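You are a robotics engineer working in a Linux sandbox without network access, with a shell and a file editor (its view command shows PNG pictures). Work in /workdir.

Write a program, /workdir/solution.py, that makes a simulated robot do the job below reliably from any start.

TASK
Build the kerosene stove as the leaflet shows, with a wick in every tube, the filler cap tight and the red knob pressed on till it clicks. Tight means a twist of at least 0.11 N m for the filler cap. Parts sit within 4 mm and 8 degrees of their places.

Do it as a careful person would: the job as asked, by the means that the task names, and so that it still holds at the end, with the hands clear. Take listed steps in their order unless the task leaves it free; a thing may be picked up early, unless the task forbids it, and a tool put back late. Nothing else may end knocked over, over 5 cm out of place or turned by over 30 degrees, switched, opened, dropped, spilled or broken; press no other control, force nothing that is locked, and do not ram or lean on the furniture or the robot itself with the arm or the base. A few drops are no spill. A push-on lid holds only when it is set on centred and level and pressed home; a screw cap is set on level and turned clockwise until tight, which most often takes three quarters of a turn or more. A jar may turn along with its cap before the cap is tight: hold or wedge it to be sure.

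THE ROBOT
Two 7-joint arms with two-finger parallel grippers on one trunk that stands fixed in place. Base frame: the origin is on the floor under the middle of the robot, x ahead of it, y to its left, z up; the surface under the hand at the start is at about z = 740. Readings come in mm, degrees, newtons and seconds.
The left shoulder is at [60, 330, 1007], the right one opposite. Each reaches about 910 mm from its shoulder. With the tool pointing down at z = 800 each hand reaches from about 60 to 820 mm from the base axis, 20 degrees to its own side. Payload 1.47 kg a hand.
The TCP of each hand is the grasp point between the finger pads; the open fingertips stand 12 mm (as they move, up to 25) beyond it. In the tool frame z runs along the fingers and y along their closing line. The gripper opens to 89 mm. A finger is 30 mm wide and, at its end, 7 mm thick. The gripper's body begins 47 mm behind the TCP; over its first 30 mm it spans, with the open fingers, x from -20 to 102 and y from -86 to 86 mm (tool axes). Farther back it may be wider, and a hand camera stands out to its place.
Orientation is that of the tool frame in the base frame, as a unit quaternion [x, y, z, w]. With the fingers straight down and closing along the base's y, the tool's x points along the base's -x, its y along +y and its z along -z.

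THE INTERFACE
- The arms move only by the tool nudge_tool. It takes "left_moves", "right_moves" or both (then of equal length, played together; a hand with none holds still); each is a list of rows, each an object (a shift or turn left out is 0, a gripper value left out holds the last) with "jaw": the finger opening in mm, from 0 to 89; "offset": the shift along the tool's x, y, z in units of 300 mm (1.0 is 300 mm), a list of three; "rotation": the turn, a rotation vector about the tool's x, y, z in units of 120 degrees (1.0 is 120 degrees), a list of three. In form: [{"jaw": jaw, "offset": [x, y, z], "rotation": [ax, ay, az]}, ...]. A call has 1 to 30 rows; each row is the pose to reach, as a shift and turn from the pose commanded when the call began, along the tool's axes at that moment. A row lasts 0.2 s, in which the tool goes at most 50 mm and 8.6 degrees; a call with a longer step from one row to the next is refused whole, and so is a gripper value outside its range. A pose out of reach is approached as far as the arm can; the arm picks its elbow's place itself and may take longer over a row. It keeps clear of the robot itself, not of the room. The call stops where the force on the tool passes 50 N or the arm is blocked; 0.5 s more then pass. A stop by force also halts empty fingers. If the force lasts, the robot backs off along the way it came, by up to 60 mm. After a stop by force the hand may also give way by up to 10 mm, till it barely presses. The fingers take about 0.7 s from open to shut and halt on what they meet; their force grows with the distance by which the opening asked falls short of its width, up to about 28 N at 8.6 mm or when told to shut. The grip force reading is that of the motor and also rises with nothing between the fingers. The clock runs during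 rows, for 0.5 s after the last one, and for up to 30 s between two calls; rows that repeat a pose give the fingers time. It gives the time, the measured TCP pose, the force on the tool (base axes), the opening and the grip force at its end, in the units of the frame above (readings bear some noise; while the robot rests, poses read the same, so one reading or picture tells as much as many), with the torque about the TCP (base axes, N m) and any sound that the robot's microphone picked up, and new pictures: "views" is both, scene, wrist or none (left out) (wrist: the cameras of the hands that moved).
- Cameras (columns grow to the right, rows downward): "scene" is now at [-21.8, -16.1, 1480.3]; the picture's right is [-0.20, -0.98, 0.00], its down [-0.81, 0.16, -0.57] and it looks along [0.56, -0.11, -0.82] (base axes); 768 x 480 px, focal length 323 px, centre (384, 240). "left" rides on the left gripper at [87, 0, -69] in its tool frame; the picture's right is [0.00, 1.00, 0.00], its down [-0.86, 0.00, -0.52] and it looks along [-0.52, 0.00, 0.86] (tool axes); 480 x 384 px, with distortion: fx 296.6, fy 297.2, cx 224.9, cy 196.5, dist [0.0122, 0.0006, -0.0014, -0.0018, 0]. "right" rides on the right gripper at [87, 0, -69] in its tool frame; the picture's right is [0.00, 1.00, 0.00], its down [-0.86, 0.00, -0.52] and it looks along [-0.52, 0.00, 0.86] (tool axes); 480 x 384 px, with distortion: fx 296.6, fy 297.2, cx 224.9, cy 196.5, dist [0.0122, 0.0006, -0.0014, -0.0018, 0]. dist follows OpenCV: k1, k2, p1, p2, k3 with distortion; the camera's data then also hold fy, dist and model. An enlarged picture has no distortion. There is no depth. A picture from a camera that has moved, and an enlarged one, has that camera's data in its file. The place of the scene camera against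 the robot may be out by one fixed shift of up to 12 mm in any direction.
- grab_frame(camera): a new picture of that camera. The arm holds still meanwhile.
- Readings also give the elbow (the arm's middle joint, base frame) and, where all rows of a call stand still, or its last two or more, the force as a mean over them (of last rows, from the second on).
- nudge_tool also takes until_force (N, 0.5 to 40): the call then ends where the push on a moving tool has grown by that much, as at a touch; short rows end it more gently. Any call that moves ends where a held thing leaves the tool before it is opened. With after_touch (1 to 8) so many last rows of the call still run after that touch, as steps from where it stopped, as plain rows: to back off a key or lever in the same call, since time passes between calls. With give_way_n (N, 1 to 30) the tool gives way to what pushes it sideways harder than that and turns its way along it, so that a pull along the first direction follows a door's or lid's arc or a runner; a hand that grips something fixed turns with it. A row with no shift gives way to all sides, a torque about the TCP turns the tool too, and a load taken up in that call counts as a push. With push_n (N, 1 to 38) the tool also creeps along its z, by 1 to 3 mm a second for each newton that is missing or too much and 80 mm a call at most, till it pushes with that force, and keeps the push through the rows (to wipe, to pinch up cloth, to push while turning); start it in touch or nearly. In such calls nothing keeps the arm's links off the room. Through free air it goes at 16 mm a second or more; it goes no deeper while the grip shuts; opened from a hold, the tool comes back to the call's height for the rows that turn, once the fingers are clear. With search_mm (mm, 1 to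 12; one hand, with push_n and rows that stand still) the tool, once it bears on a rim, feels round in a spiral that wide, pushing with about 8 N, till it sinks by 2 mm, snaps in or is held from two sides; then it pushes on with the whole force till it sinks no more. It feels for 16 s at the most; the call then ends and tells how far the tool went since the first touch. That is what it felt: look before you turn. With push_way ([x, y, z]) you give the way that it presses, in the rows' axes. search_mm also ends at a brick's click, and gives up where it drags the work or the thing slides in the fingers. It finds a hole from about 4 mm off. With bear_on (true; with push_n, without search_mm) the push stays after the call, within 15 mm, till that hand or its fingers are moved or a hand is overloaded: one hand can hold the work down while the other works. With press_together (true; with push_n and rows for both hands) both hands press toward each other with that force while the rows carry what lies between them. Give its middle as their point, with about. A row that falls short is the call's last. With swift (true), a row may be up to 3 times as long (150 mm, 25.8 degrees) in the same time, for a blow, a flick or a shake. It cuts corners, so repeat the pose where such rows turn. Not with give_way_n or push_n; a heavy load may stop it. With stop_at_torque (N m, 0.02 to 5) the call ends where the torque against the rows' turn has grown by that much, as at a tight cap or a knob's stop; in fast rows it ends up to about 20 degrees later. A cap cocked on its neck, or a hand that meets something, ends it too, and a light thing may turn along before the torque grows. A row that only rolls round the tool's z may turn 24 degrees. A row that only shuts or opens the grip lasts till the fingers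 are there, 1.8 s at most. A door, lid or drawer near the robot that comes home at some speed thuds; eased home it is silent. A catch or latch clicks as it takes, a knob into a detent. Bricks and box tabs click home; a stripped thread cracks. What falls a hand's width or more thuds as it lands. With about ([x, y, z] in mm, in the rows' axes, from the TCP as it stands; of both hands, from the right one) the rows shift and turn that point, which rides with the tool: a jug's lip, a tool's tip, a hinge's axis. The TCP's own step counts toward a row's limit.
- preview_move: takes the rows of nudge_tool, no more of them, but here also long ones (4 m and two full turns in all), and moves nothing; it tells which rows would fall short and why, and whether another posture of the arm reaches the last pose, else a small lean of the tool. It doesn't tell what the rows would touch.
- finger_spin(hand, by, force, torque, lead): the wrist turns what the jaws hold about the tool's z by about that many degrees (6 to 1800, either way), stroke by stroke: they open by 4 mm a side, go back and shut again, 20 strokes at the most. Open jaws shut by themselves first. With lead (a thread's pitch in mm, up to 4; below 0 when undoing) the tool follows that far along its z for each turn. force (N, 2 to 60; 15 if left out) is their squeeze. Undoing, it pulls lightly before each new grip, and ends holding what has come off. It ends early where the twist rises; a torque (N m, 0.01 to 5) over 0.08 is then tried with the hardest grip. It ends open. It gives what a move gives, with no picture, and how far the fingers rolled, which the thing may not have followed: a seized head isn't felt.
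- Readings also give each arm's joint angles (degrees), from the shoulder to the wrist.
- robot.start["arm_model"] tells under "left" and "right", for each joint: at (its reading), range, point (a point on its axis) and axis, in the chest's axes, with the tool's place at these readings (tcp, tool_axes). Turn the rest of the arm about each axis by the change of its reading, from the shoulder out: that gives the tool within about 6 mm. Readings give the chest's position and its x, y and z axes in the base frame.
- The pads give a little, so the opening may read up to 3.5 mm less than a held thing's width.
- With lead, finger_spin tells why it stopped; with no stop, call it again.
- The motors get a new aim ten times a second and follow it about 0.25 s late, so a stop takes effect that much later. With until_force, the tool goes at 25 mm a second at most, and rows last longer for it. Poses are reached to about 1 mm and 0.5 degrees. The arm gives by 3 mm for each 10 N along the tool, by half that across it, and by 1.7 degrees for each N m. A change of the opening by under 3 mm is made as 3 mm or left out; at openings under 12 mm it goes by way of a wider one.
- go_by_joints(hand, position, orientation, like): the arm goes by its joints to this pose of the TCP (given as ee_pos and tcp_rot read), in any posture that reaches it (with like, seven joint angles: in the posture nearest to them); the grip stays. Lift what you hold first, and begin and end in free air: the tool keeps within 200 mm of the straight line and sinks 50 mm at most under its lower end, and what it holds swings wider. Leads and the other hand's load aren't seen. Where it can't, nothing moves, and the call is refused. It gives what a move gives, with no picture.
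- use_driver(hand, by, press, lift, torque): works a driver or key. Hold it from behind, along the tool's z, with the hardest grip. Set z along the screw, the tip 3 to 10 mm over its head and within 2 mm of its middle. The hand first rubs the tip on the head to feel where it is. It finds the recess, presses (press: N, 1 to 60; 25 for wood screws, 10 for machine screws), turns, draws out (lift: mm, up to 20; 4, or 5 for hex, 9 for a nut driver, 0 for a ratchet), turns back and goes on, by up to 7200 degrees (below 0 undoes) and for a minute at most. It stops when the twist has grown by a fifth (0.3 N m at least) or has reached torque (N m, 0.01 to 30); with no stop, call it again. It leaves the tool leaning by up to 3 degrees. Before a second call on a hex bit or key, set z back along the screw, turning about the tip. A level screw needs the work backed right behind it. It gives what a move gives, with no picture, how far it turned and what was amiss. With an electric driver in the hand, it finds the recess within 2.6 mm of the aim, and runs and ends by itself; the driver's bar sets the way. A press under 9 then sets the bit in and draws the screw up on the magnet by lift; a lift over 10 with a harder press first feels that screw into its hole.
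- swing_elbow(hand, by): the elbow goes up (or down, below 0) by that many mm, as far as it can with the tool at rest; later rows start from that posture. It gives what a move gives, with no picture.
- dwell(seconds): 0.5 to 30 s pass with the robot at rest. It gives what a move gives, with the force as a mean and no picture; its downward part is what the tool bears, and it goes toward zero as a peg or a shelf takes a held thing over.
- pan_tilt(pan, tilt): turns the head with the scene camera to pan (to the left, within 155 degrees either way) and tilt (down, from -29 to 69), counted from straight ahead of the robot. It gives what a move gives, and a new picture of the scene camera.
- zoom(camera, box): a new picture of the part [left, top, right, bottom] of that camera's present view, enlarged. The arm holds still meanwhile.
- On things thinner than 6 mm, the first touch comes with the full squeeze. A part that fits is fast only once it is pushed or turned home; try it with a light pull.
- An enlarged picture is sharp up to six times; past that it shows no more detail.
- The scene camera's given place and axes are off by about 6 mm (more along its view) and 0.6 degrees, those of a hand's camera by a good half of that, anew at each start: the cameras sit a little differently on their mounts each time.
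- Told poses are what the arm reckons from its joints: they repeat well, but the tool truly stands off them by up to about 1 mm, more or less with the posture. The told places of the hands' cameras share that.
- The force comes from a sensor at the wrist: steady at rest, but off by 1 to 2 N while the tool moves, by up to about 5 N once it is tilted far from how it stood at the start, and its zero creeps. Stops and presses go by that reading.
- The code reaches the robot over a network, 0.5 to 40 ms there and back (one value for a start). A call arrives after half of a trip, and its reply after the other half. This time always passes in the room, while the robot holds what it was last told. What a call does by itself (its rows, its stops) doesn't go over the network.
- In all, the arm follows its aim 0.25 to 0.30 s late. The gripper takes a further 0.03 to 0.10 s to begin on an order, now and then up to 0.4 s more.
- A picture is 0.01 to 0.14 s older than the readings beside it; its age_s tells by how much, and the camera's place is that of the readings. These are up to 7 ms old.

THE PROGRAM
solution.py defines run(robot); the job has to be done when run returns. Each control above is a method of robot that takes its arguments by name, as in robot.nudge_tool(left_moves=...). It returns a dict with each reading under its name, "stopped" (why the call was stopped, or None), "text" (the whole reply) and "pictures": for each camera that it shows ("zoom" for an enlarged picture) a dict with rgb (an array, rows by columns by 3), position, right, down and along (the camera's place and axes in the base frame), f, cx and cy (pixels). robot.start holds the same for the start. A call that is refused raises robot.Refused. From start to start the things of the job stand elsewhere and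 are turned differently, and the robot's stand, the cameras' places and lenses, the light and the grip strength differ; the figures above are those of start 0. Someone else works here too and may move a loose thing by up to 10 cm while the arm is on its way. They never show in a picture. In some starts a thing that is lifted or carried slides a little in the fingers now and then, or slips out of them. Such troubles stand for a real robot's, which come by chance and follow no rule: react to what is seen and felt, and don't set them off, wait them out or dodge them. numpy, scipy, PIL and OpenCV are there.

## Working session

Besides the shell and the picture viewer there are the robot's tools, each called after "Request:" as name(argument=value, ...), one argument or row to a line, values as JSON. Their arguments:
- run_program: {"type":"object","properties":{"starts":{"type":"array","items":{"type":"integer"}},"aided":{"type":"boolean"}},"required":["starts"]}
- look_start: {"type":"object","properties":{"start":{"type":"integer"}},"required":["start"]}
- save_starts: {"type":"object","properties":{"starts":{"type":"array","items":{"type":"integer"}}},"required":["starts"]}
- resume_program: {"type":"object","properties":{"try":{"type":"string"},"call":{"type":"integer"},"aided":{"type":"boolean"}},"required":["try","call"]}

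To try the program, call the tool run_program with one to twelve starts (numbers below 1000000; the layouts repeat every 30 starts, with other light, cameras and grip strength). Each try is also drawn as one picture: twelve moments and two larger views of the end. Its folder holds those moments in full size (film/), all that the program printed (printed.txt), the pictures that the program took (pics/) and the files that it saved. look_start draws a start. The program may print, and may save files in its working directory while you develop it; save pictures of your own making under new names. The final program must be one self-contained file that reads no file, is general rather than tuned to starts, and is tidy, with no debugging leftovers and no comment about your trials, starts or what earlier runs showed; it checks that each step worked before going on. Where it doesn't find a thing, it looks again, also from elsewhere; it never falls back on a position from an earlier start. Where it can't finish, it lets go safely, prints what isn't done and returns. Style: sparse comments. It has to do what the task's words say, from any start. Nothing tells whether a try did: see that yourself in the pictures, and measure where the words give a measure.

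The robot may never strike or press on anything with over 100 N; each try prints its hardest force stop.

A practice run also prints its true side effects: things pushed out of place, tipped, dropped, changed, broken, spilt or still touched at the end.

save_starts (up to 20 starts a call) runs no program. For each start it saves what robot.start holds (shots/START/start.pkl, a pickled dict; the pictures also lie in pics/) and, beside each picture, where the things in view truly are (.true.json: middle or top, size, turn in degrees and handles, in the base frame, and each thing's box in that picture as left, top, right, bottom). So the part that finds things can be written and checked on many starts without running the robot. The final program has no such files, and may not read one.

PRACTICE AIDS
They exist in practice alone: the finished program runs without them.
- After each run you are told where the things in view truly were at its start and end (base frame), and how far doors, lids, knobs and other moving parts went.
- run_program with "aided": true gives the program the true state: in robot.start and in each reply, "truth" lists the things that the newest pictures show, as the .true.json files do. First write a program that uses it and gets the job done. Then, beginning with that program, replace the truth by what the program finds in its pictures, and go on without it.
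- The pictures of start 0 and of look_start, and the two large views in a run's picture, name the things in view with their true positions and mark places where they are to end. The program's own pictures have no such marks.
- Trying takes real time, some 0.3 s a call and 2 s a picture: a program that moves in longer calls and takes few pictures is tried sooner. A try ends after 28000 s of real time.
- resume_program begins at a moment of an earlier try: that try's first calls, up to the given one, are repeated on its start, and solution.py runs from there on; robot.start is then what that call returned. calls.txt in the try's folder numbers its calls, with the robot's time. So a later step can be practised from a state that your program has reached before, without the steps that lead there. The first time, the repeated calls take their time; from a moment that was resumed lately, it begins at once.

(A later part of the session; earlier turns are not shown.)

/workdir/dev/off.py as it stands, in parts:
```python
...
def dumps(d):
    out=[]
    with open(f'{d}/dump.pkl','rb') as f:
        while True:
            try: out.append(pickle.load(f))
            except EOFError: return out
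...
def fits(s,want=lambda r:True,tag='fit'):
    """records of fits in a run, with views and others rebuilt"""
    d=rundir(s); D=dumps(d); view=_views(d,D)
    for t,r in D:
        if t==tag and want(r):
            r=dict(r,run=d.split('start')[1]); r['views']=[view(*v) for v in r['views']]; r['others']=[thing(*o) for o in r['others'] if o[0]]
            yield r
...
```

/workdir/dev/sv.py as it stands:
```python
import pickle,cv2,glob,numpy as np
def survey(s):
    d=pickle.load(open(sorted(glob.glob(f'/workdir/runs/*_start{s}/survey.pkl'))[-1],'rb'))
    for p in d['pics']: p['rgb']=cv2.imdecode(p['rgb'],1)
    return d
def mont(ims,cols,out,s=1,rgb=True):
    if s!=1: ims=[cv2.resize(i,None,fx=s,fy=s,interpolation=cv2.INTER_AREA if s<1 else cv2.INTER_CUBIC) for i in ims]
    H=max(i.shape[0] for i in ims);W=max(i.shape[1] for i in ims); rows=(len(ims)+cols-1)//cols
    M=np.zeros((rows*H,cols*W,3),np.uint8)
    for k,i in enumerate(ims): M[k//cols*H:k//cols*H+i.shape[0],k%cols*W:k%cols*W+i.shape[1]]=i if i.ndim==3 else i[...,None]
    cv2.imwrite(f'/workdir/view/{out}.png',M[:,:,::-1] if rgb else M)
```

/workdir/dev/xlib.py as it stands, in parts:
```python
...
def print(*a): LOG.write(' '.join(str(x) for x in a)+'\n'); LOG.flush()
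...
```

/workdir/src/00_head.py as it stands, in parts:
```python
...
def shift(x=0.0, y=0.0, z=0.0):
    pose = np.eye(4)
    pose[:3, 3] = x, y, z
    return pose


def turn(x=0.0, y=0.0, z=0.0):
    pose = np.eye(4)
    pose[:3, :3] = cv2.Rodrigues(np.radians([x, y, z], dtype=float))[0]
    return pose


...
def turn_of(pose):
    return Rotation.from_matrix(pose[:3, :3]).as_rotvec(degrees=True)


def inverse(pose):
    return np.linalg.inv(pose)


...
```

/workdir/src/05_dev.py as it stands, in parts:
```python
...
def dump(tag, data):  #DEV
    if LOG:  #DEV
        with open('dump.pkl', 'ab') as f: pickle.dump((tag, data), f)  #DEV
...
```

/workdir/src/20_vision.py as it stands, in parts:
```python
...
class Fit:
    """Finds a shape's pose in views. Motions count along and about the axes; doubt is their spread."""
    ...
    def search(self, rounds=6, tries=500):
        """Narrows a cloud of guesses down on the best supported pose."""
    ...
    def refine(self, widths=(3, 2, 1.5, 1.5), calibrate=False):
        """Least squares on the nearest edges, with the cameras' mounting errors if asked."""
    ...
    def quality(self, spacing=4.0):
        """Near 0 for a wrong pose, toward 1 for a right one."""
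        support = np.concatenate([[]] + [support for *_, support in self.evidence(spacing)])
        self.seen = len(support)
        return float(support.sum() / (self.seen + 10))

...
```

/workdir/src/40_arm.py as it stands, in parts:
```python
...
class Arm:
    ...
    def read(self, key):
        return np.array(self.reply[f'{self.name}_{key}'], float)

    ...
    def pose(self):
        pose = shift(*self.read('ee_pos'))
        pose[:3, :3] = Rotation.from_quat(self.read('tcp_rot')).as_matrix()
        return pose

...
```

```bash
cd /workdir && awk '/==== red knob go 1/,/==== filler cap go 0/' runs/044_start246/log.txt | grep -v "preview\|  way" | cut -c1-190 | awk '/plan red/,0' | head -60
```

```text
plan red knob cost 1.8 left slant 0 0 wind 244 240 open 43 level 4 stopover False cpu 44
    play23 t 229.8 l [324.5, 75.4, 808.1] y-160 l0 F [0.3, 0.3, -0.1] Tz 0.01 w 43.2 q [38, -2, 5, 149, 0, 32, 63] b33 e [-0.1  0.5 -0.9] 
  fit3 refit q 0.76 [('l', 301, 0.77), ('s', 144, 0.73)] at [324.69  74.65 739.83] d [ 0.01 -0.25 -0.03] rot [-0.   0.1  0. ] lean 0.0 sd [0.35 0.37 0.16 0.09 0.09]
    play3 t 231.4 l [325.4, 74.2, 807.9] y-160 l0 F [0.2, 0.5, -0.1] Tz 0.01 w 43.2 q [38, -2, 5, 149, 0, 32, 63] b33 e [ 0.7 -0.4 -1.1] 
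    play11 t 234.2 l [324.8, 74.3, 767.6] y-160 l0 F [0.2, 0.5, 0.1] Tz 0.01 w 43.2 q [38, 5, 5, 150, -1, 24, 64] b24 e [ 0.1 -0.3 -0.4] 
    play3 t 235.5 l [324.8, 74.3, 767.5] y-160 l0 F [0.1, 0.4, -0.1] Tz 0.01 w 27.5 q [38, 5, 5, 150, -1, 24, 64] b24 e [ 0.1 -0.3 -0.5] 
    play5 t 237.1 l [325.2, 74.3, 811.9] y-160 l0 F [0.1, 0.2, 0.0] Tz 0.0 w 27.5 q [38, -2, 5, 149, 0, 33, 63] b33 e [ 0.5 -0.3 -1.1] 
spin cost 0.1 rise 0.0 spin 10
    play25 t 242.9 l [566.3, -48.9, 858.4] y-158 l0 F [0.5, 0.0, -0.4] Tz 0.02 w 27.5 q [36, 37, 0, 82, 0, 60, 59] b60 e [ 0.3 -0.3 -0.8] 
  fit4 tank q 0.69 [('l', 316, 0.7)] at [473.02 -36.84 739.63] d [ 0.24 -0.13 -0.37] rot [-0. -0. -0.] lean 0.0 sd [0.37 0.38 0.25 0.   0.  ]
  fit5 tank q 0.81 [('s', 1009, 0.81)] at [474.2  -36.45 740.23] d [1.18 0.39 0.23] rot [-0.  0.  0.] lean 0.0 sd [0.62 0.91 0.63 0.   0.  ]
  slides [(0.57, 0.56), (0.32, 0.24), (0.34, 0.25), (0.15, 0.06), (0.13, 0.07)]
  fit6 held q 0.57 [('l', 166, 0.57), ('s', 94, 0.58)] at [565.09 -48.3  830.85] d [-1.3   0.75  0.64] rot [-0.1  0.3 -0. ] lean 0.4 sd [0.24 0.13 0.22 0.31 0.32]
    play5 t 245.2 l [566.8, -50.2, 858.6] y-157 l0 F [0.3, 0.2, -0.3] Tz 0.01 w 27.5 q [36, 37, 0, 82, 0, 60, 59] b60 e [-0.6 -0.6  0.1] 
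    play5 t 246.7 l [567.1, -50.3, 847.5] y-158 l0 F [0.4, 0.1, -0.3] Tz 0.02 w 27.5 q [36, 38, 0, 82, 0, 59, 59] b59 e [-0.3 -0.7 -0. ] 
    play9 t 249.1 l [567.2, -50.2, 838.8] y-158 l0 F [-0.9, 0.8, 0.1] Tz 0.01 w 27.5 q [36, 39, 0, 82, 0, 58, 59] b58 e [-0.2 -0.6 -0.7] 
    play5 t 250.4 l [567.0, -49.9, 835.3] y-157 l0 F [-0.8, 1.0, -0.3] Tz 0.01 w 27.5 q [36, 39, 0, 82, 0, 57, 59] b58 e [-0.4 -0.3  3.8] ["stopped in row 4 (left hand): the force on the too
lowered to 2.8 peck 0 off [-0.38 -0.3 ]
    play2 t 251.3 l [567.4, -50.3, 833.6] y-158 l0 F [-2.3, 1.8, 0.8] Tz 0.01 w 27.5 q [36, 39, 0, 82, 0, 57, 59] b58 e [ 0.4 -0.4  0.3] 
    play2 t 252.3 l [567.3, -50.3, 833.6] y-158 l0 F [-2.0, 1.9, 2.6] Tz 0.01 w 27.5 q [36, 39, 0, 83, 0, 57, 59] b57 e [ 0.3 -0.4  2.3] 
    play2 t 253.2 l [567.4, -50.4, 833.5] y-158 l0 F [-3.4, 3.0, 5.5] Tz 0.01 w 27.5 q [36, 39, 0, 82, 0, 57, 59] b57 e [ 0.4 -0.5  4.2] 
    play2 t 254.2 l [567.4, -50.4, 833.5] y-158 l0 F [-4.9, 4.3, 8.5] Tz 0.0 w 27.5 q [36, 39, 0, 82, 0, 57, 59] b57 e [ 0.4 -0.5  6.2] 
    play2 t 255.1 l [567.4, -50.5, 833.4] y-158 l0 F [-6.3, 5.3, 11.4] Tz 0.0 w 27.5 q [36, 39, 0, 82, 0, 57, 59] b57 e [ 0.4 -0.6  8.1] 
    play2 t 256.0 l [567.5, -50.5, 833.4] y-158 l0 F [-7.8, 6.2, 14.6] Tz 0.0 w 27.5 q [36, 39, 0, 82, 0, 57, 59] b57 e [ 0.5 -0.6 10.1] 
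    play2 t 257.0 l [567.6, -50.6, 833.3] y-158 l0 F [-9.3, 7.7, 17.5] Tz 0.0 w 27.5 q [36, 39, 0, 82, 0, 57, 59] b57 e [ 0.6 -0.7 12. ] 
    play2 t 257.9 l [567.6, -50.4, 833.7] y-158 l0 F [-2.4, 1.9, -0.6] Tz 0.01 w 27.5 q [36, 39, 0, 82, 0, 57, 59] b58 e [ 0.   0.2 -0.1] 
TROUBLE the red knob does not click 
==== red knob go 2 t 258 cpu 46
    play9 t 261.0 l [568.3, -50.6, 889.4] y-158 l0 F [0.3, 0.3, -0.3] Tz 0.0 w 27.5 q [36, 36, 0, 79, 0, 64, 59] b64 e [0.7 0.  0.6] 
    play23 t 266.3 l [284.7, 62.2, 811.6] y-158 l0 F [0.5, 0.6, -0.1] Tz 0.01 w 27.5 q [42, -6, 8, 153, 0, 32, 72] b33 e [ 0.6 -0.3 -0.9] 
    play10 t 268.8 l [285.0, 62.1, 771.8] y-158 l0 F [0.4, 0.3, -0.3] Tz 0.01 w 27.5 q [41, 1, 8, 154, -1, 24, 73] b24 e [ 0.9 -0.4 -0.7] 
    play17 t 270.3 l [284.9, 61.8, 767.4] y-158 l0 F [0.6, 0.3, -0.3] Tz 0.0 w 27.5 q [41, 2, 8, 154, -1, 23, 74] b23 e [ 0.8 -0.7 24.9] ["stopped in row 5 (left hand): the force on the tool
    play3 t 271.7 l [284.9, 61.8, 767.4] y-158 l0 F [0.3, 0.2, -0.2] Tz 0.01 w 34.3 q [41, 2, 8, 154, -1, 23, 74] b23 e [0. 0. 0.] 
    play7 t 273.6 l [284.6, 61.9, 809.5] y-158 l0 F [0.2, 0.7, -0.4] Tz 0.0 w 34.3 q [41, -5, 8, 153, 0, 32, 72] b32 e [-0.2  0.   0.4] 
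    play23 t 278.9 l [329.4, 370.9, 1149.3] y-90 l0 F [0.1, 0.4, -0.7] Tz 0.01 w 34.3 q [14, -38, -13, 118, -8, 98, 92] b82 e [-0.6  0.9 -0.7] 
    play22 t 284.6 l [246.7, 164.9, 1149.4] y107 l0 F [0.3, 0.5, -0.5] Tz 0.0 w 34.3 q [71, -43, -16, 120, -11, 101, -14] b80 e [ 0.4  0.6 -0.6] 
    play20 t 289.2 l [194.7, 38.5, 1050.9] y15 l0 F [0.3, 0.7, -0.3] Tz 0.01 w 34.3 q [103, -36, -28, 131, -16, 82, -82] b79 e [-0.1  1.  -0. ] 
    play19 t 293.7 l [337.2, -11.1, 1050.9] y125 l0 F [0.2, 0.2, -0.3] Tz 0.01 w 34.3 q [82, -9, -29, 111, -4, 76, 0] b76 e [-0.6  1.4 -0. ] 
   settle [-1.48 -0.34  0.01] [0.16 0.3  0.1 ]
    play3 t 294.8 l [338.0, -12.6, 1050.9] y125 l0 F [0.3, 0.8, -0.3] Tz 0.01 w 34.3 q [82, -8, -29, 111, -4, 76, 0] b76 e [ 0.2 -0.1 -0. ] 
    play19 t 299.3 l [336.0, 137.9, 1051.0] y-125 l1 F [0.1, 0.3, -0.1] Tz 0.01 w 34.3 q [59, -29, -19, 128, -9, 79, 99] b79 e [ 0.1 -1.   0.1] 
    play15 t 302.9 l [330.2, 369.5, 1150.3] y-90 l1 F [0.3, 0.0, -0.1] Tz 0.01 w 34.3 q [42, -44, -27, 117, -19, 103, 107] b82 e [ 0.2 -0.5  0.3] 
    elbow 25 t 304.1 l [330.4, 369.2, 1150.0] y-90 l0 F [0.0, 0.1, -0.1] Tz 0.0 w 34.3 q [15, -37, -14, 118, -8, 99, 93] b82 e [ 0.4 -0.8  0. ] 
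noted bench mem ['VmHWM:\t  375216 kB\n']
red knob [(0.85, 0.77)]
    play23 t 314.6 l [243.4, 153.7, 1150.5] y100 l0 F [0.2, 0.4, -0.4] Tz 0.01 w 34.3 q [74, -42, -16, 120, -11, 101, -20] b81 e [ 0.2 -0.5  0.5] 
    play19 t 319.0 l [196.1, 36.7, 1051.6] y15 l0 F [0.0, 0.3, -0.1] Tz 0.01 w 34.3 q [102, -35, -28, 130, -15, 82, -83] b80 e [-0.2 -0.7  0.6] 
    play19 t 323.4 l [339.2, -12.7, 1051.2] y125 l0 F [0.3, 0.5, -0.1] Tz 0.0 w 34.3 q [82, -8, -29, 111, -4, 76, 0] b76 e [-0.2 -0.6  0.2] 
    play19 t 328.0 l [337.3, 138.4, 1050.9] y-125 l0 F [0.0, 0.5, 0.1] Tz 0.01 w 34.3 q [59, -29, -19, 128, -9, 79, 99] b79 e [ 0.3 -0.9 -0.1] 
    play15 t 331.6 l [329.6, 369.4, 1150.9] y-90 l0 F [0.3, 0.5, -0.1] Tz 0.01 w 34.3 q [42, -44, -27, 117, -19, 103, 107] b82 e [-0.4 -0.6  0.9] 
    elbow 26 t 332.8 l [330.2, 369.2, 1150.4] y-90 l0 F [0.6, 0.4, 0.0] Tz 0.01 w 34.3 q [11, -37, -11, 118, -7, 98, 91] b82 e [ 0.2 -0.8  0.4] 
   examined red knob q 0.76 [284.92  62.51 751.37]
   red knob [284.92  62.51 751.37] lean 0.0 axis [-0. -0.  1.]
plan red knob cost 4.5 right slant 0 0 wind 110 114 open 43 level 4 stopover False cpu 58
    play26 t 343.5 r [286.5, 61.7, 808.2] y170 l0 F [0.0, 0.5, -0.3] Tz 0.0 w 42.3 q [39, 12, 20, 131, -7, 37, 76] b37 e [ 1.6 -0.8 -0.9] 
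   settle [1.72 0.5  0.86] [-0.23  0.35  0.33]
    play3 t 344.7 r [284.7, 63.2, 808.2] y170 l0 F [-0.3, 0.3, -0.2] Tz -0.01 w 42.3 q [39, 12, 21, 132, -6, 36, 74] b36 e [-0.2  0.7 -0.9] 
  fit7 refit q 0.69 [('r', 298, 0.72), ('s', 107, 0.63)] at [284.4   62.21 739.84] d [-0.52 -0.31 -0.04] rot [-0.  0.  0.] lean 0.0 sd [0.37 0.4  0.17 0.09 0.09]
    play3 t 346.2 r [284.7, 63.2, 808.2] y170 l0 F [-0.1, 0.4, -0.3] Tz -0.01 w 42.3 q [39, 12, 21, 132, -6, 36, 75] b36 e [ 0.3  1.  -0.8] 
    play11 t 349.0 r [284.1, 62.6, 768.4] y170 l0 F [-0.1, 0.6, -0.2] Tz 0.0 w 42.3 q [43, 17, 15, 132, -9, 30, 76] b30 e [-0.3  0.4  0.4] 
```

```bash
cd /workdir && for d in runs/04[124]_*; do grep -B1 -m1 "snap" $d/log.txt | python3 -c "
import sys,re
L=sys.stdin.read().strip().split('\n')
print('$d'[-3:],[(re.search(r'F \[(.*?)\]',l)[1], re.search(r' e \[(.*?)\]',l)[1].split()[-1]) for l in L if ' F ' in l])"; done; awk '/==== leg go 0/,/==== pot ring go 0/' runs/044_start239/log.txt | grep -v "preview\|  way\|tank q" | cut -c1-200 | grep -B22 -A3 TROUBLE
```

```text
202 [('-5.2, -2.1, 11.9', '7.5'), ('-6.9, -5.7, 16.9', '8.5')]
210 [('-6.8, 5.5, 18.0', '7.5'), ('-8.2, 6.8, 21.0', '8.6')]
211 [('-4.2, 4.2, 13.7', '5.7'), ('-6.1, 6.1, 17.7', '6.6')]
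212 [('-5.7, -6.0, 18.0', '9.4'), ('-7.1, -7.8, 20.9', '10.5')]
213 [('-5.2, -4.1, 16.3', '7.7'), ('-7.4, -6.4, 19.4', '8.6')]
214 [('-4.3, 3.7, 15.2', '9.5'), ('-7.7, 6.3, 19.2', '10.7')]
215 [('-6.7, 5.3, 17.7', '9.3'), ('-6.9, 5.8, 18.5', '10.5')]
216 [('-6.1, -4.7, 16.3', '9.6'), ('-8.1, -6.2, 18.7', '10.8')]
217 [('-4.4, 1.3, 12.5', '7.8'), ('-6.2, 2.2, 16.0', '9.6')]
219 [('-5.5, 1.1, 13.6', '9.5'), ('-8.0, 2.3, 15.7', '10.4')]
218 [('-6.1, 1.4, 15.8', '7.7'), ('-9.0, 3.9, 18.9', '8.6')]
219 [('-6.4, 3.8, 20.9', '11.5'), ('-8.0, 4.5, 21.0', '12.4')]
220 [('-5.3, 6.6, 16.8', '9.4'), ('-6.7, 10.1, 19.3', '10.7')]
221 [('-7.9, 2.5, 17.4', '11.2'), ('-10.0, 3.4, 19.8', '12.3')]
222 [('-7.2, 6.9, 14.5', '7.'), ('-8.9, 9.0, 17.8', '8.')]
223 [('-6.0, 5.6, 15.7', '7.7'), ('-6.7, 5.1, 16.6', '8.5')]
224 [('-4.8, 4.7, 15.4', '5.6'), ('-6.2, 6.0, 18.6', '6.6')]
225 [('-2.8, 3.0, 13.8', '5.6'), ('-4.2, 5.1, 17.7', '6.6')]
226 [('-5.6, -3.1, 17.8', '9.2'), ('-8.0, -4.3, 21.0', '10.2')]
249 [('-7.8, 2.3, 17.0', '10.5'), ('-9.8, 4.1, 19.4', '11.1')]
237 [('-3.6, 1.9, 14.9', '7.6'), ('-5.8, 3.4, 17.7', '8.8')]
238 [('-6.0, 5.5, 15.4', '7.6'), ('-7.6, 7.7, 18.6', '8.5')]
239 [('-4.0, -3.7, 16.7', '7.7'), ('-6.8, -7.4, 21.0', '8.8')]
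240 [('-3.4, 3.1, 12.6', '5.6'), ('-5.1, 3.4, 15.2', '6.5')]
241 [('-2.4, 2.6, 12.4', '5.9'), ('-4.0, 4.8, 15.9', '7.')]
242 [('-5.8, -5.1, 15.5', '9.8'), ('-7.6, -7.7, 18.2', '10.5')]
243 [('-5.2, -4.4, 16.1', '7.4'), ('-7.1, -6.3, 19.4', '8.6')]
244 [('-6.0, 6.3, 16.0', '9.6'), ('-7.9, 8.1, 19.5', '10.7')]
245 [('-3.5, 3.5, 13.7', '7.7'), ('-4.9, 5.2, 16.2', '8.5')]
246 [('-7.1, -5.0, 17.8', '10.9'), ('-9.3, -6.3, 20.6', '12.')]
  slides [(0.42, 0.39), (0.4, 0.2), (0.53, 0.34), (0.56, 0.39), (0.53, 0.36)]
  fit145 held q 0.42 [('r', 153, 0.44), ('s', 102, 0.53)] at [ 472.61 -113.08  838.97] d [ 4.45  7.92 -0.7 ] rot [ 0.3 -0.1  0. ] lean 0.4 sd [0.44 0.19 0.52 0.15 0.19]
    play5 t 986.5 r [465.3, -125.3, 967.2] y65 l1 F [0.0, -0.2, -0.2] Tz -0.01 w 13.7 q [44, -3, -17, 120, 0, 61, 142] b62 e [-0.4 -0.  -0.3] 
    play6 t 988.3 r [466.9, -121.1, 982.2] y65 l0 F [-0.1, -0.4, -0.2] Tz 0.0 w 13.7 q [44, -3, -17, 117, -1, 64, 142] b65 e [-1.  0. -0.] 
    play8 t 990.5 r [467.3, -120.8, 955.7] y65 l0 F [-0.3, 0.0, 0.2] Tz 0.0 w 13.7 q [44, -1, -16, 120, 0, 60, 142] b61 e [-0.6  0.3 -0.5] 
    play9 t 993.0 r [467.4, -120.9, 947.7] y65 l0 F [-0.4, -0.1, -0.2] Tz 0.0 w 13.7 q [44, -1, -16, 121, 0, 59, 142] b59 e [-0.5  0.2 -0.5] 
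    play11 t 995.8 r [467.4, -121.0, 920.9] y65 l0 F [-0.3, -0.7, -0.1] Tz 0.0 w 13.7 q [43, 0, -16, 124, 0, 54, 141] b55 e [-0.5  0.1 -0.3] 
lowered to -1.3 peck 0 off [-0.46  0.15]
    play3 t 997.2 r [467.4, -121.0, 920.9] y65 l0 F [-0.3, -0.3, 0.5] Tz 0.0 w 20.7 q [43, 0, -16, 124, 0, 54, 141] b55 e [-0.5  0.1 -0.3] 
    play8 t 999.4 r [467.0, -121.1, 977.6] y65 l0 F [-0.3, -0.2, 0.1] Tz 0.0 w 20.7 q [43, -2, -16, 118, -1, 64, 142] b64 e [-0.6  0.1 -0.3] 
  near 0.12 far 0.15
  fit148 seated q 0.12 [('r', 127, 0.13), ('s', 135, 0.18)] at [ 467.06 -122.03  795.51] d [-0.4  -0.3   0.51] rot [0.1 0.7 0. ] lean 0.7 sd [0.4  0.44 0.77 0.19 0.37]
    play29 t 1006.9 r [419.6, -85.0, 1162.6] y-131 l0 F [-0.2, -0.3, 0.4] Tz 0.0 w 20.7 q [56, -6, -19, 90, -2, 94, -12] b85 e [-1.2  0.3 -0.5] 
    play15 t 1010.5 r [393.0, -64.2, 1162.5] y-38 l0 F [-0.1, -0.1, 0.6] Tz 0.0 w 20.7 q [60, -7, -19, 92, -2, 94, -100] b86 e [-1.1  0.7 -0.6] 
    play19 t 1015.1 r [546.3, -72.6, 1163.1] y-148 l0 F [-0.4, 0.2, 0.1] Tz 0.0 w 20.7 q [48, 24, -32, 55, 12, 103, -10] b77 e [-0.6 -0.3 -0. ] 
    play19 t 1019.7 r [486.2, -213.5, 1162.9] y102 l0 F [0.0, 0.1, 0.4] Tz 0.0 w 20.7 q [55, -5, -37, 89, -3, 94, 96] b85 e [-1.5 -0.2 -0.2] 
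   settle [-0.16  1.54  0.23] [ 0.34 -0.13  0.24]
    play3 t 1020.9 r [487.5, -213.3, 1163.1] y102 l0 F [-0.3, 0.1, 0.2] Tz -0.01 w 20.7 q [55, -4, -37, 88, -3, 95, 95] b84 e [-0.2  0.  -0. ] 
    play12 t 1024.0 r [330.7, -370.4, 1151.1] y90 l0 F [-0.4, 0.0, 0.5] Tz 0.0 w 20.7 q [46, -46, -29, 117, -21, 104, 110] b82 e [ 0.7 -0.4  1.1] 
    elbow 31 t 1025.3 r [330.1, -369.8, 1150.8] y90 l0 F [-0.4, -0.1, 0.4] Tz 0.0 w 20.7 q [16, -38, -14, 118, -9, 99, 93] b82 e [0.1 0.2 0.8] 
  near 0.07 far 0.12
  fit149 seated q 0.07 [('r', 145, 0.1), ('r', 104, -0.01), ('r', 149, 0.09), ('s', 135, 0.19)] at [ 467.7  -121.18  794.95] d [ 0.23  0.55 -0.05] rot [ 0.1 -0.4  0. ] lean 0.4 sd [0.67 0.67 0.85 0.18
TROUBLE the leg does not sit in its place 
==== leg go 1 t 1025 cpu 126
    play3 t 1027.7 l [330.4, 370.3, 1149.8] y-90 l0 F [-0.9, 0.3, 0.1] Tz 0.02 w 29.6 q [8, -37, -9, 118, -5, 98, 89] b82 e [ 0.4  0.3 -0.2] 
    play25 t 1034.1 r [374.0, -161.4, 1162.5] y-107 l0 F [-1.0, -0.2, -0.2] Tz 0.0 w 20.7 q [65, -23, -26, 104, -10, 96, -33] b84 e [-0.3  0.9 -0.1] 
```

```bash
cd /workdir && awk '/==== leg go 0/,/==== pot ring go 0/' runs/044_start239/log.txt | grep -v "preview\|  way\|tank q" | cut -c1-190 | grep -B44 TROUBLE | head -23; ls runs/044_start239 | grep "fit1[34]"; awk '/==== leg go 1/,/==== pot ring go 0/' runs/044_start239/log.txt | grep -v "preview\|  way\|tank q\|play\|settle\|elbow" | cut -c1-170 | head -24
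```

```text
  fit132 seated q 0.81 [('r', 127, 0.88), ('s', 57, 0.69)] at [611.02 -38.62 795.37] d [1.36 0.29 0.37] rot [ 0.1 -0.4  0. ] lean 0.4 sd [0.77 0.26 0.35 0.11 0.35]
==== leg go 0 t 952 cpu 115
plan leg cost 3.0 right slant 0 0 wind 43 33 open 30 level 103 stopover False cpu 117
    play24 t 960.8 r [395.6, -229.5, 932.2] y60 l0 F [-0.6, 0.1, 0.7] Tz 0.0 w 30.0 q [38, -22, -20, 143, -9, 57, 144] b57 e [ 0.5 -1.2 -0.6] 
  fit133 refit q 0.69 [('r', 193, 0.71), ('s', 210, 0.69)] at [ 395.6  -228.77  748.88] d [-0.31 -0.29  0.26] rot [ 0.   0.2 -0. ] lean 0.1 sd [0.42 0.5  0.19 0.07 0.08]
    play3 t 962.6 r [395.6, -229.5, 932.3] y60 l0 F [-0.3, -0.2, 0.6] Tz -0.01 w 30.0 q [38, -22, -20, 143, -9, 57, 144] b57 e [ 0.2 -0.7 -0.8] 
    play14 t 966.0 r [396.1, -229.1, 875.2] y60 l0 F [0.0, -0.2, 0.3] Tz -0.01 w 30.0 q [40, -16, -23, 149, -9, 46, 143] b46 e [ 0.6 -0.3 -0.9] 
    play3 t 967.4 r [396.0, -229.1, 875.3] y60 l0 F [-0.2, 0.0, 0.9] Tz 0.0 w 14.1 q [40, -16, -23, 149, -9, 46, 143] b46 e [ 0.5 -0.3 -0.8] 
    play6 t 969.2 r [396.9, -229.8, 927.7] y60 l0 F [-0.2, -0.3, -0.4] Tz -0.01 w 13.7 q [39, -21, -21, 143, -9, 56, 143] b56 e [ 1.5 -1.  -0.4] 
   settle [ 0.16 -1.8   0.4 ] [-0.25 -0.09 -0.26]
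    play3 t 970.4 r [394.7, -228.4, 927.5] y60 l0 F [-0.3, -0.1, -0.2] Tz 0.0 w 13.7 q [38, -22, -20, 144, -9, 56, 144] b56 e [-0.7  0.4 -0.6] 
spin cost 1.7 rise 0.0 spin 185
    play14 t 974.6 r [466.6, -121.6, 967.3] y65 l0 F [-0.3, -0.2, 0.1] Tz 0.0 w 13.7 q [45, -2, -17, 119, 0, 62, 142] b62 e [-1.1  0.6  0.1] 
  slides [(0.54, 0.5), (0.39, 0.22), (0.54, 0.36), (0.53, 0.35), (0.51, 0.38)]
  fit136 held q 0.54 [('r', 167, 0.66), ('s', 103, 0.22)] at [ 464.75 -126.47  839.78] d [-2.49 -5.29 -0.31] rot [-0.6  0.2 -0. ] lean 0.4 sd [0.44 0.17 0.48 0.14 0.36]
    play5 t 977.4 r [469.8, -117.3, 966.7] y65 l1 F [-0.6, -0.5, -0.1] Tz -0.01 w 13.7 q [45, -1, -17, 119, 0, 62, 142] b62 e [-0.3  0.1 -0.9] 
  slides [(0.4, 0.37), (0.37, 0.2), (0.52, 0.3), (0.55, 0.39), (0.53, 0.36)]
  fit139 held q 0.55 [('r', 183, 0.66), ('s', 120, 0.37)] at [ 468.28 -120.98  824.56] d [  0.18   0.49 -14.59] rot [-0.1 -0.1  0. ] lean 0.3 sd [0.41 0.15 0.44 0.11 0.18]
    play6 t 980.5 r [469.3, -118.5, 981.9] y65 l1 F [-0.1, -0.4, -0.3] Tz -0.01 w 13.7 q [45, -2, -17, 117, 0, 64, 142] b64 e [-0.5 -0.2 -0.2] 
  slides [(0.45, 0.42), (0.45, 0.29), (0.48, 0.32), (0.51, 0.35), (0.47, 0.3)]
  fit142 held q 0.45 [('r', 183, 0.52), ('s', 104, 0.33)] at [ 467.96 -122.1   855.17] d [ 0.09 -0.31 15.41] rot [-0.1 -0.   0. ] lean 0.3 sd [0.44 0.16 0.4  0.12 0.26]
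    play6 t 983.6 r [469.5, -117.4, 966.4] y65 l1 F [-0.3, -0.1, 0.0] Tz -0.01 w 13.7 q [44, -1, -17, 119, 0, 62, 142] b62 e [-0.3  0.7 -0.3] 
  slides [(0.42, 0.39), (0.4, 0.2), (0.53, 0.34), (0.56, 0.39), (0.53, 0.36)]
fit132_seated.jpg
fit133_refit.jpg
fit136_held.jpg
fit139_held.jpg
fit142_held.jpg
fit145_held.jpg
fit148_seated.jpg
fit149_seated.jpg
==== leg go 1 t 1025 cpu 126
  near 0.07 far 0.11
  fit150 seated q 0.07 [('r', 148, 0.09), ('r', 103, 0.09), ('r', 146, 0.05), ('s', 135, 0.2)] at [ 469.42 -121.36  794.47] d [ 0.44  0.36 -0.53] rot [ 0.3 -0.2  0. ] lea
noted bench mem ['VmHWM:\t  359732 kB\n']
leg [(0.69, -0.01), (0.69, 0.0), (0.65, 0.0), (0.61, 0.05), (0.6, -0.01), (0.58, -0.01), (0.57, 0.1), (0.56, -0.05), (0.55, 0.01), (0.55, -0.02), (0.55, 0.02), (0.55, -0.
leg [(0.38, 0.66), (0.36, 0.56), (0.35, 0.38), (0.34, 0.35)]
   examined leg q 0.33 [ 516.2  -154.02  745.27]
leg [(0.36, 0.59), (0.35, 0.39), (0.34, 0.4), (0.33, 0.3), (0.32, 0.36), (0.32, 0.23), (0.31, 0.2), (0.29, 0.41), (0.29, 0.23), (0.27, 0.21), (0.27, 0.35), (0.26, 0.2), (
   examined leg q 0.21 [ 464.74 -143.16  797.09]
leg [(0.35, 0.39), (0.34, 0.34), (0.33, 0.38), (0.32, 0.36), (0.32, 0.24), (0.31, 0.19), (0.29, 0.35), (0.29, 0.37), (0.27, 0.2), (0.27, 0.36), (0.26, 0.18), (0.26, 0.31)
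noted bench mem ['VmHWM:\t  426692 kB\n']
leg [(0.52, -0.04), (0.49, -0.02), (0.49, 0.1), (0.45, -0.0), (0.43, 0.04), (0.43, 0.1), (0.43, -0.03), (0.43, -0.01), (0.43, 0.05), (0.43, -0.02), (0.42, -0.12), (0.42, 
leg [(0.34, 0.34), (0.32, 0.22), (0.32, 0.22), (0.31, 0.23), (0.3, 0.3), (0.26, 0.21), (0.25, 0.13), (0.25, 0.18), (0.23, 0.3), (0.22, 0.25), (0.21, 0.3), (0.2, 0.63), (0
    untwist t 1263.5 r [329.6, -369.8, 1150.1] y90 l0 F [-0.3, 0.2, 0.2] Tz -0.01 w 20.7 q [-9, -36, 0, 118, 0, 97, 81] b82 e [0. 0. 0.] 
   examined leg q 0.74 [ 459.41 -140.24  808.45]
   leg [ 459.41 -140.24  808.45] lean 14.0 axis [0.11 0.21 0.97]
plan leg cost 32.0 right slant 17 31 wind 45 45 open 30 level 85 stopover False cpu 202
  fit151 refit q 0.71 [('r', 164, 0.83), ('s', 169, 0.6)] at [ 450.82 -156.36  742.44] d [-0.8  -1.35  0.93] rot [-0.1  0.1 -0. ] lean 14.2 sd [0.54 0.59 0.47 0.08 0.12]
spin cost 5.4 rise 0.0 spin 180
  slides [(0.79, 0.79), (0.79, 0.78), (0.57, 0.53), (0.62, 0.49), (0.61, 0.48), (0.79, 0.79), (0.79, 0.79)]
  fit154 held q 0.79 [('r', 103, 0.91), ('s', 145, 0.74)] at [ 470.72 -120.73  839.79] d [1.03 1.51 0.24] rot [ 0.1 -0.3 -0. ] lean 0.4 sd [0.39 0.17 0.42 0.14 0.08]
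lowered to 0.7 peck 0 off [ 0.45 -0.34]
  near 0.80 far 0.80
  fit157 seated q 0.80 [('r', 148, 0.83), ('s', 137, 0.76)] at [ 468.04 -121.28  796.34] d [ 0.42 -0.53  1.34] rot [-0.1  0.  -0. ] lean 0.1 sd [0.24 0.38 0.25 0.09 0.08]
```

```bash
cd /workdir && python3 - <<'EOF'
import cv2,numpy as np
d='runs/044_start239/'
a=[cv2.imread(d+f) for f in ('fit136_held.jpg','fit145_held.jpg','fit148_seated.jpg')]
W=max(i.shape[1] for i in a)
cv2.imwrite('view/a.jpg',np.vstack([np.pad(i,((0,0),(0,W-i.shape[1]),(0,0))) for i in a]))
EOF
```

```text
(no output)
```

View /workdir/view/a.jpg

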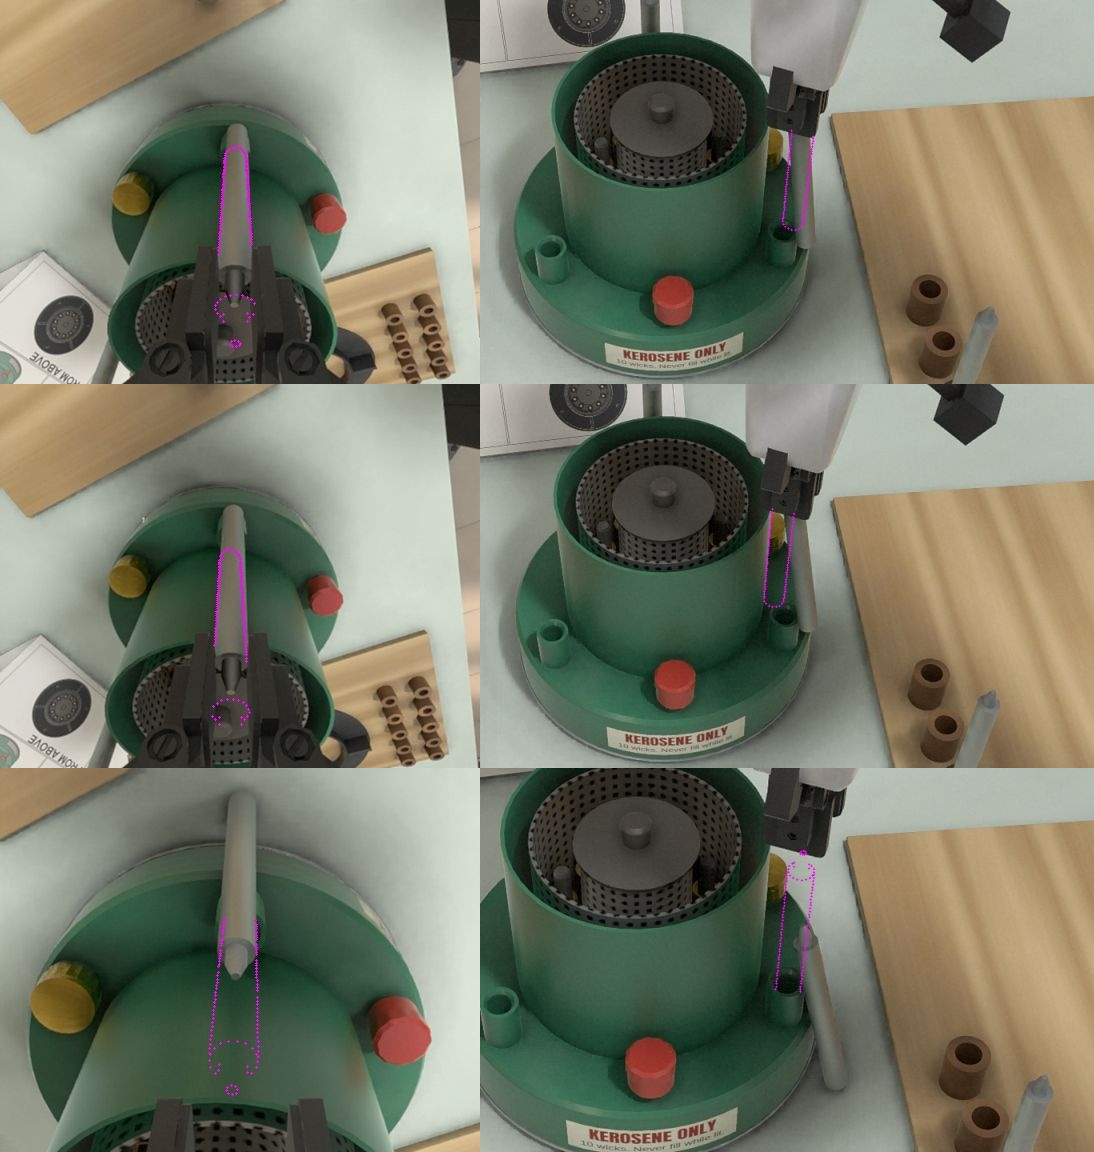

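```bash
cd /workdir && sed -n 212,233p src/20_vision.py && sed -n 263,304p src/20_vision.py
```

```text
class Fit:
    """Finds a shape's pose in views. Motions count along and about the axes; doubt is their spread."""

    def __init__(self, shape, pose, axes, doubt, views, others=()):
        self.shape, self.start, self.axes, self.views, self.others = shape, pose, axes, views, others
        self.doubt = np.maximum(np.array(doubt, float), 1e-3)
        self.change = np.zeros(6)
        self.spread = self.doubt  #DEV
        self.slips = {view: np.zeros(2) for view in views}
        self.seen = 0

    @property
    def pose(self):
        return self.axes @ motion(self.change) @ inverse(self.axes) @ self.start

    def outlines(self, spacing=4.0):
        axes = self.axes @ shift(*self.change[:3])
        outlines = [Outline(view, self.shape, self.pose, axes, self.others, spacing, self.slips[view])
                    for view in self.views]
        return [outline for outline in outlines if outline.count >= 6]

    def refine(self, widths=(3, 2, 1.5, 1.5), calibrate=False):
        """Least squares on the nearest edges, with the cameras' mounting errors if asked."""
        cameras = list({view.camera.name: view.camera for view in self.views}.values()) if calibrate else []
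        shared = 6 + 6 * len(cameras)
        for width in widths:
            outlines = self.outlines()
            rows, offsets, weights = [], [], []
            for i, outline in enumerate(outlines):
                row = np.zeros((outline.count, shared + 2 * len(outlines)))
                row[:, :6] = np.einsum('ni,nij->nj', outline.normals, outline.flow)
                if calibrate:
                    k = 6 + 6 * cameras.index(outline.view.camera)
                    row[:, k:k + 6] = -np.einsum('ni,nij->nj', outline.normals, outline.flow_about(outline.view.pose))
                row[:, shared + 2 * i:shared + 2 * i + 2] = outline.normals * outline.scale
                offset, weight = outline.offsets(width)
                rows.append(row), offsets.append(offset), weights.append(weight)
            if not outlines:
                break
            rows, offsets, weights = np.vstack(rows), np.concatenate(offsets), np.concatenate(weights)
            so_far = np.concatenate([self.change] + [np.r_[c.error[:3, 3], turn_of(c.error)] for c in cameras]
                                    + [self.slips[outline.view] for outline in outlines])
            play = [[o.view.play * (100 + norm(o.view.eye - self.axes[:3, 3]))] * 2 for o in outlines]
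            prior = np.concatenate([self.doubt] + [c.doubt for c in cameras] + play) ** -2
            step = np.zeros(len(prior))
            for _ in range(5):
                robust = weights / (1 + ((offsets - rows @ step) / (width / 3)) ** 2)
                normal = rows.T * robust @ rows + np.diag(prior)
                step = np.linalg.solve(normal, rows.T @ (robust * offsets) - prior * so_far)
            self.change = self.change + step[:6]
            self.spread = np.sqrt(np.diag(np.linalg.inv(normal))[:6])  #DEV
            for outline, slip in zip(outlines, step[shared:].reshape(-1, 2)):
                self.slips[outline.view] += slip
            for i, camera in enumerate(cameras):
                camera.error = camera.error @ motion(step[6 + 6 * i:12 + 6 * i])
        return self

    def evidence(self, spacing=4.0):
        """For each view the edge points that no other thing accounts for, and the support for them."""
        for outline in self.outlines(spacing):
            own = outline.view.edges_of(self.others).query(outline.traits, distance_upper_bound=3)[0] > 3
            yield outline.view, outline.pixels[own], outline.agreements()[0, own]
```

```bash
cd /workdir && cat > dev/t42.py <<'EOF'
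exec(open('/workdir/dev/off.py').read())
np.set_printoptions(precision=1,suppress=True)
def log(*a): pass
rows=[]
for d in sorted(sum((glob.glob(f'/workdir/runs/{p}*') for p in sys.argv[2:]),[])):
    if not os.path.exists(d+'/dump.pkl'): continue
    D=dumps(d); fs=[r for t,r in D if t=='fit']
    first={r['n'] for p,r in zip(fs,fs[1:]) if r['tag']=='held' and p['tag']=='refit' and r['shape'] in('WICK','LEG','INNER','SPREADER','KNOB','CAP') and r['q']<float(sys.argv[1])}
    total=sum(r['tag']=='held' and p['tag']=='refit' for p,r in zip(fs,fs[1:]))
    for r in fits(os.path.basename(d),lambda r:r['n'] in first):
        axes,taken,shape=r['axes'],r['before'],globals()[r['shape']]; best=(0,None)
        for slid,rot in itertools.product((0,8,16),(0,-9,9)):
            f=Fit(shape,axes@shift(z=-slid)@turn(y=rot)@inverse(axes)@taken,axes,[2.5,1.5,4,0.5,4,0],r['views'],r['others']).search().refine()
            best=max(best,(f.quality(),f),key=lambda b:b[0])
        ch=inverse(axes)@best[1].pose@inverse(taken)@axes; c0=inverse(axes)@r['pose']@inverse(taken)@axes
        print(d[-12:],r['n'],r['shape'],'q %.2f wide %.2f'%(r['q'],best[0]),'old',c0[:3,3],'new',ch[:3,3],turn_of(ch),'<<<<' if best[0]>r['q']+0.08 else '',flush=True)
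EOF
timeout 560 python3 dev/t42.py 0.6 044_ 042_ 041_ > /tmp/t42.txt 2>&1; wc -l /tmp/t42.txt; grep "<<<<" /tmp/t42.txt; awk '{print $3}' /tmp/t42.txt | sort | uniq -c; awk '{printf "%.2f\n", $7-$5}' /tmp/t42.txt | sort -n | uniq -c | tr '\n' ';'
```

```text
177 /tmp/t42.txt
041_start211 65 WICK q 0.31 wide 0.49 old [-0.   0.3  1.2] new [1.5 0.6 0.3] [-0.2  2.5  0. ] <<<<
042_start222 5 KNOB q 0.46 wide 0.58 old [ 1.4  0.1 -0.8] new [ 1.8 -0.6 -0.4] [ 0.  -6.3 -0. ] <<<<
042_start226 58 WICK q 0.45 wide 0.54 old [ 1.9 -1.  -1.2] new [ 4.  -0.9 -2.9] [ 0.2  3.  -0. ] <<<<
044_start238 44 WICK q 0.50 wide 0.62 old [ 0.7 -0.1  0.5] new [ 3.8 -0.1  0.8] [0.3 4.7 0. ] <<<<
044_start239 136 LEG q 0.54 wide 0.83 old [-4.7  0.2 -0.3] new [ -2.7  -0.  -18.9] [ 0.6  7.6 -0. ] <<<<
044_start241 65 WICK q 0.46 wide 0.61 old [ 0.2 -1.4  0.7] new [ 5.  -1.5  2.1] [ 1.  10.1  0.1] <<<<
044_start243 61 WICK q 0.53 wide 0.62 old [-1.5  0.5  0.6] new [0.2 1.  0.1] [-0.7  3.1  0. ] <<<<
044_start244 23 WICK q 0.48 wide 0.60 old [1.1 1.6 0.7] new [1.  0.6 0.7] [ 1.1  1.1 -0.1] <<<<
      3 CAP
     29 INNER
     14 KNOB
      1 LEG
      7 SPREADER
    123 WICK
      1 -0.05;      1 -0.03;      2 -0.02;     12 -0.01;     48 0.00;     51 0.01;     17 0.02;     13 0.03;     12 0.04;      4 0.05;      4 0.06;      3 0.07;      1 0.08;      2 0.09;      3 0.12;      1 0.15;      1 0.18;      1 0.29;
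```

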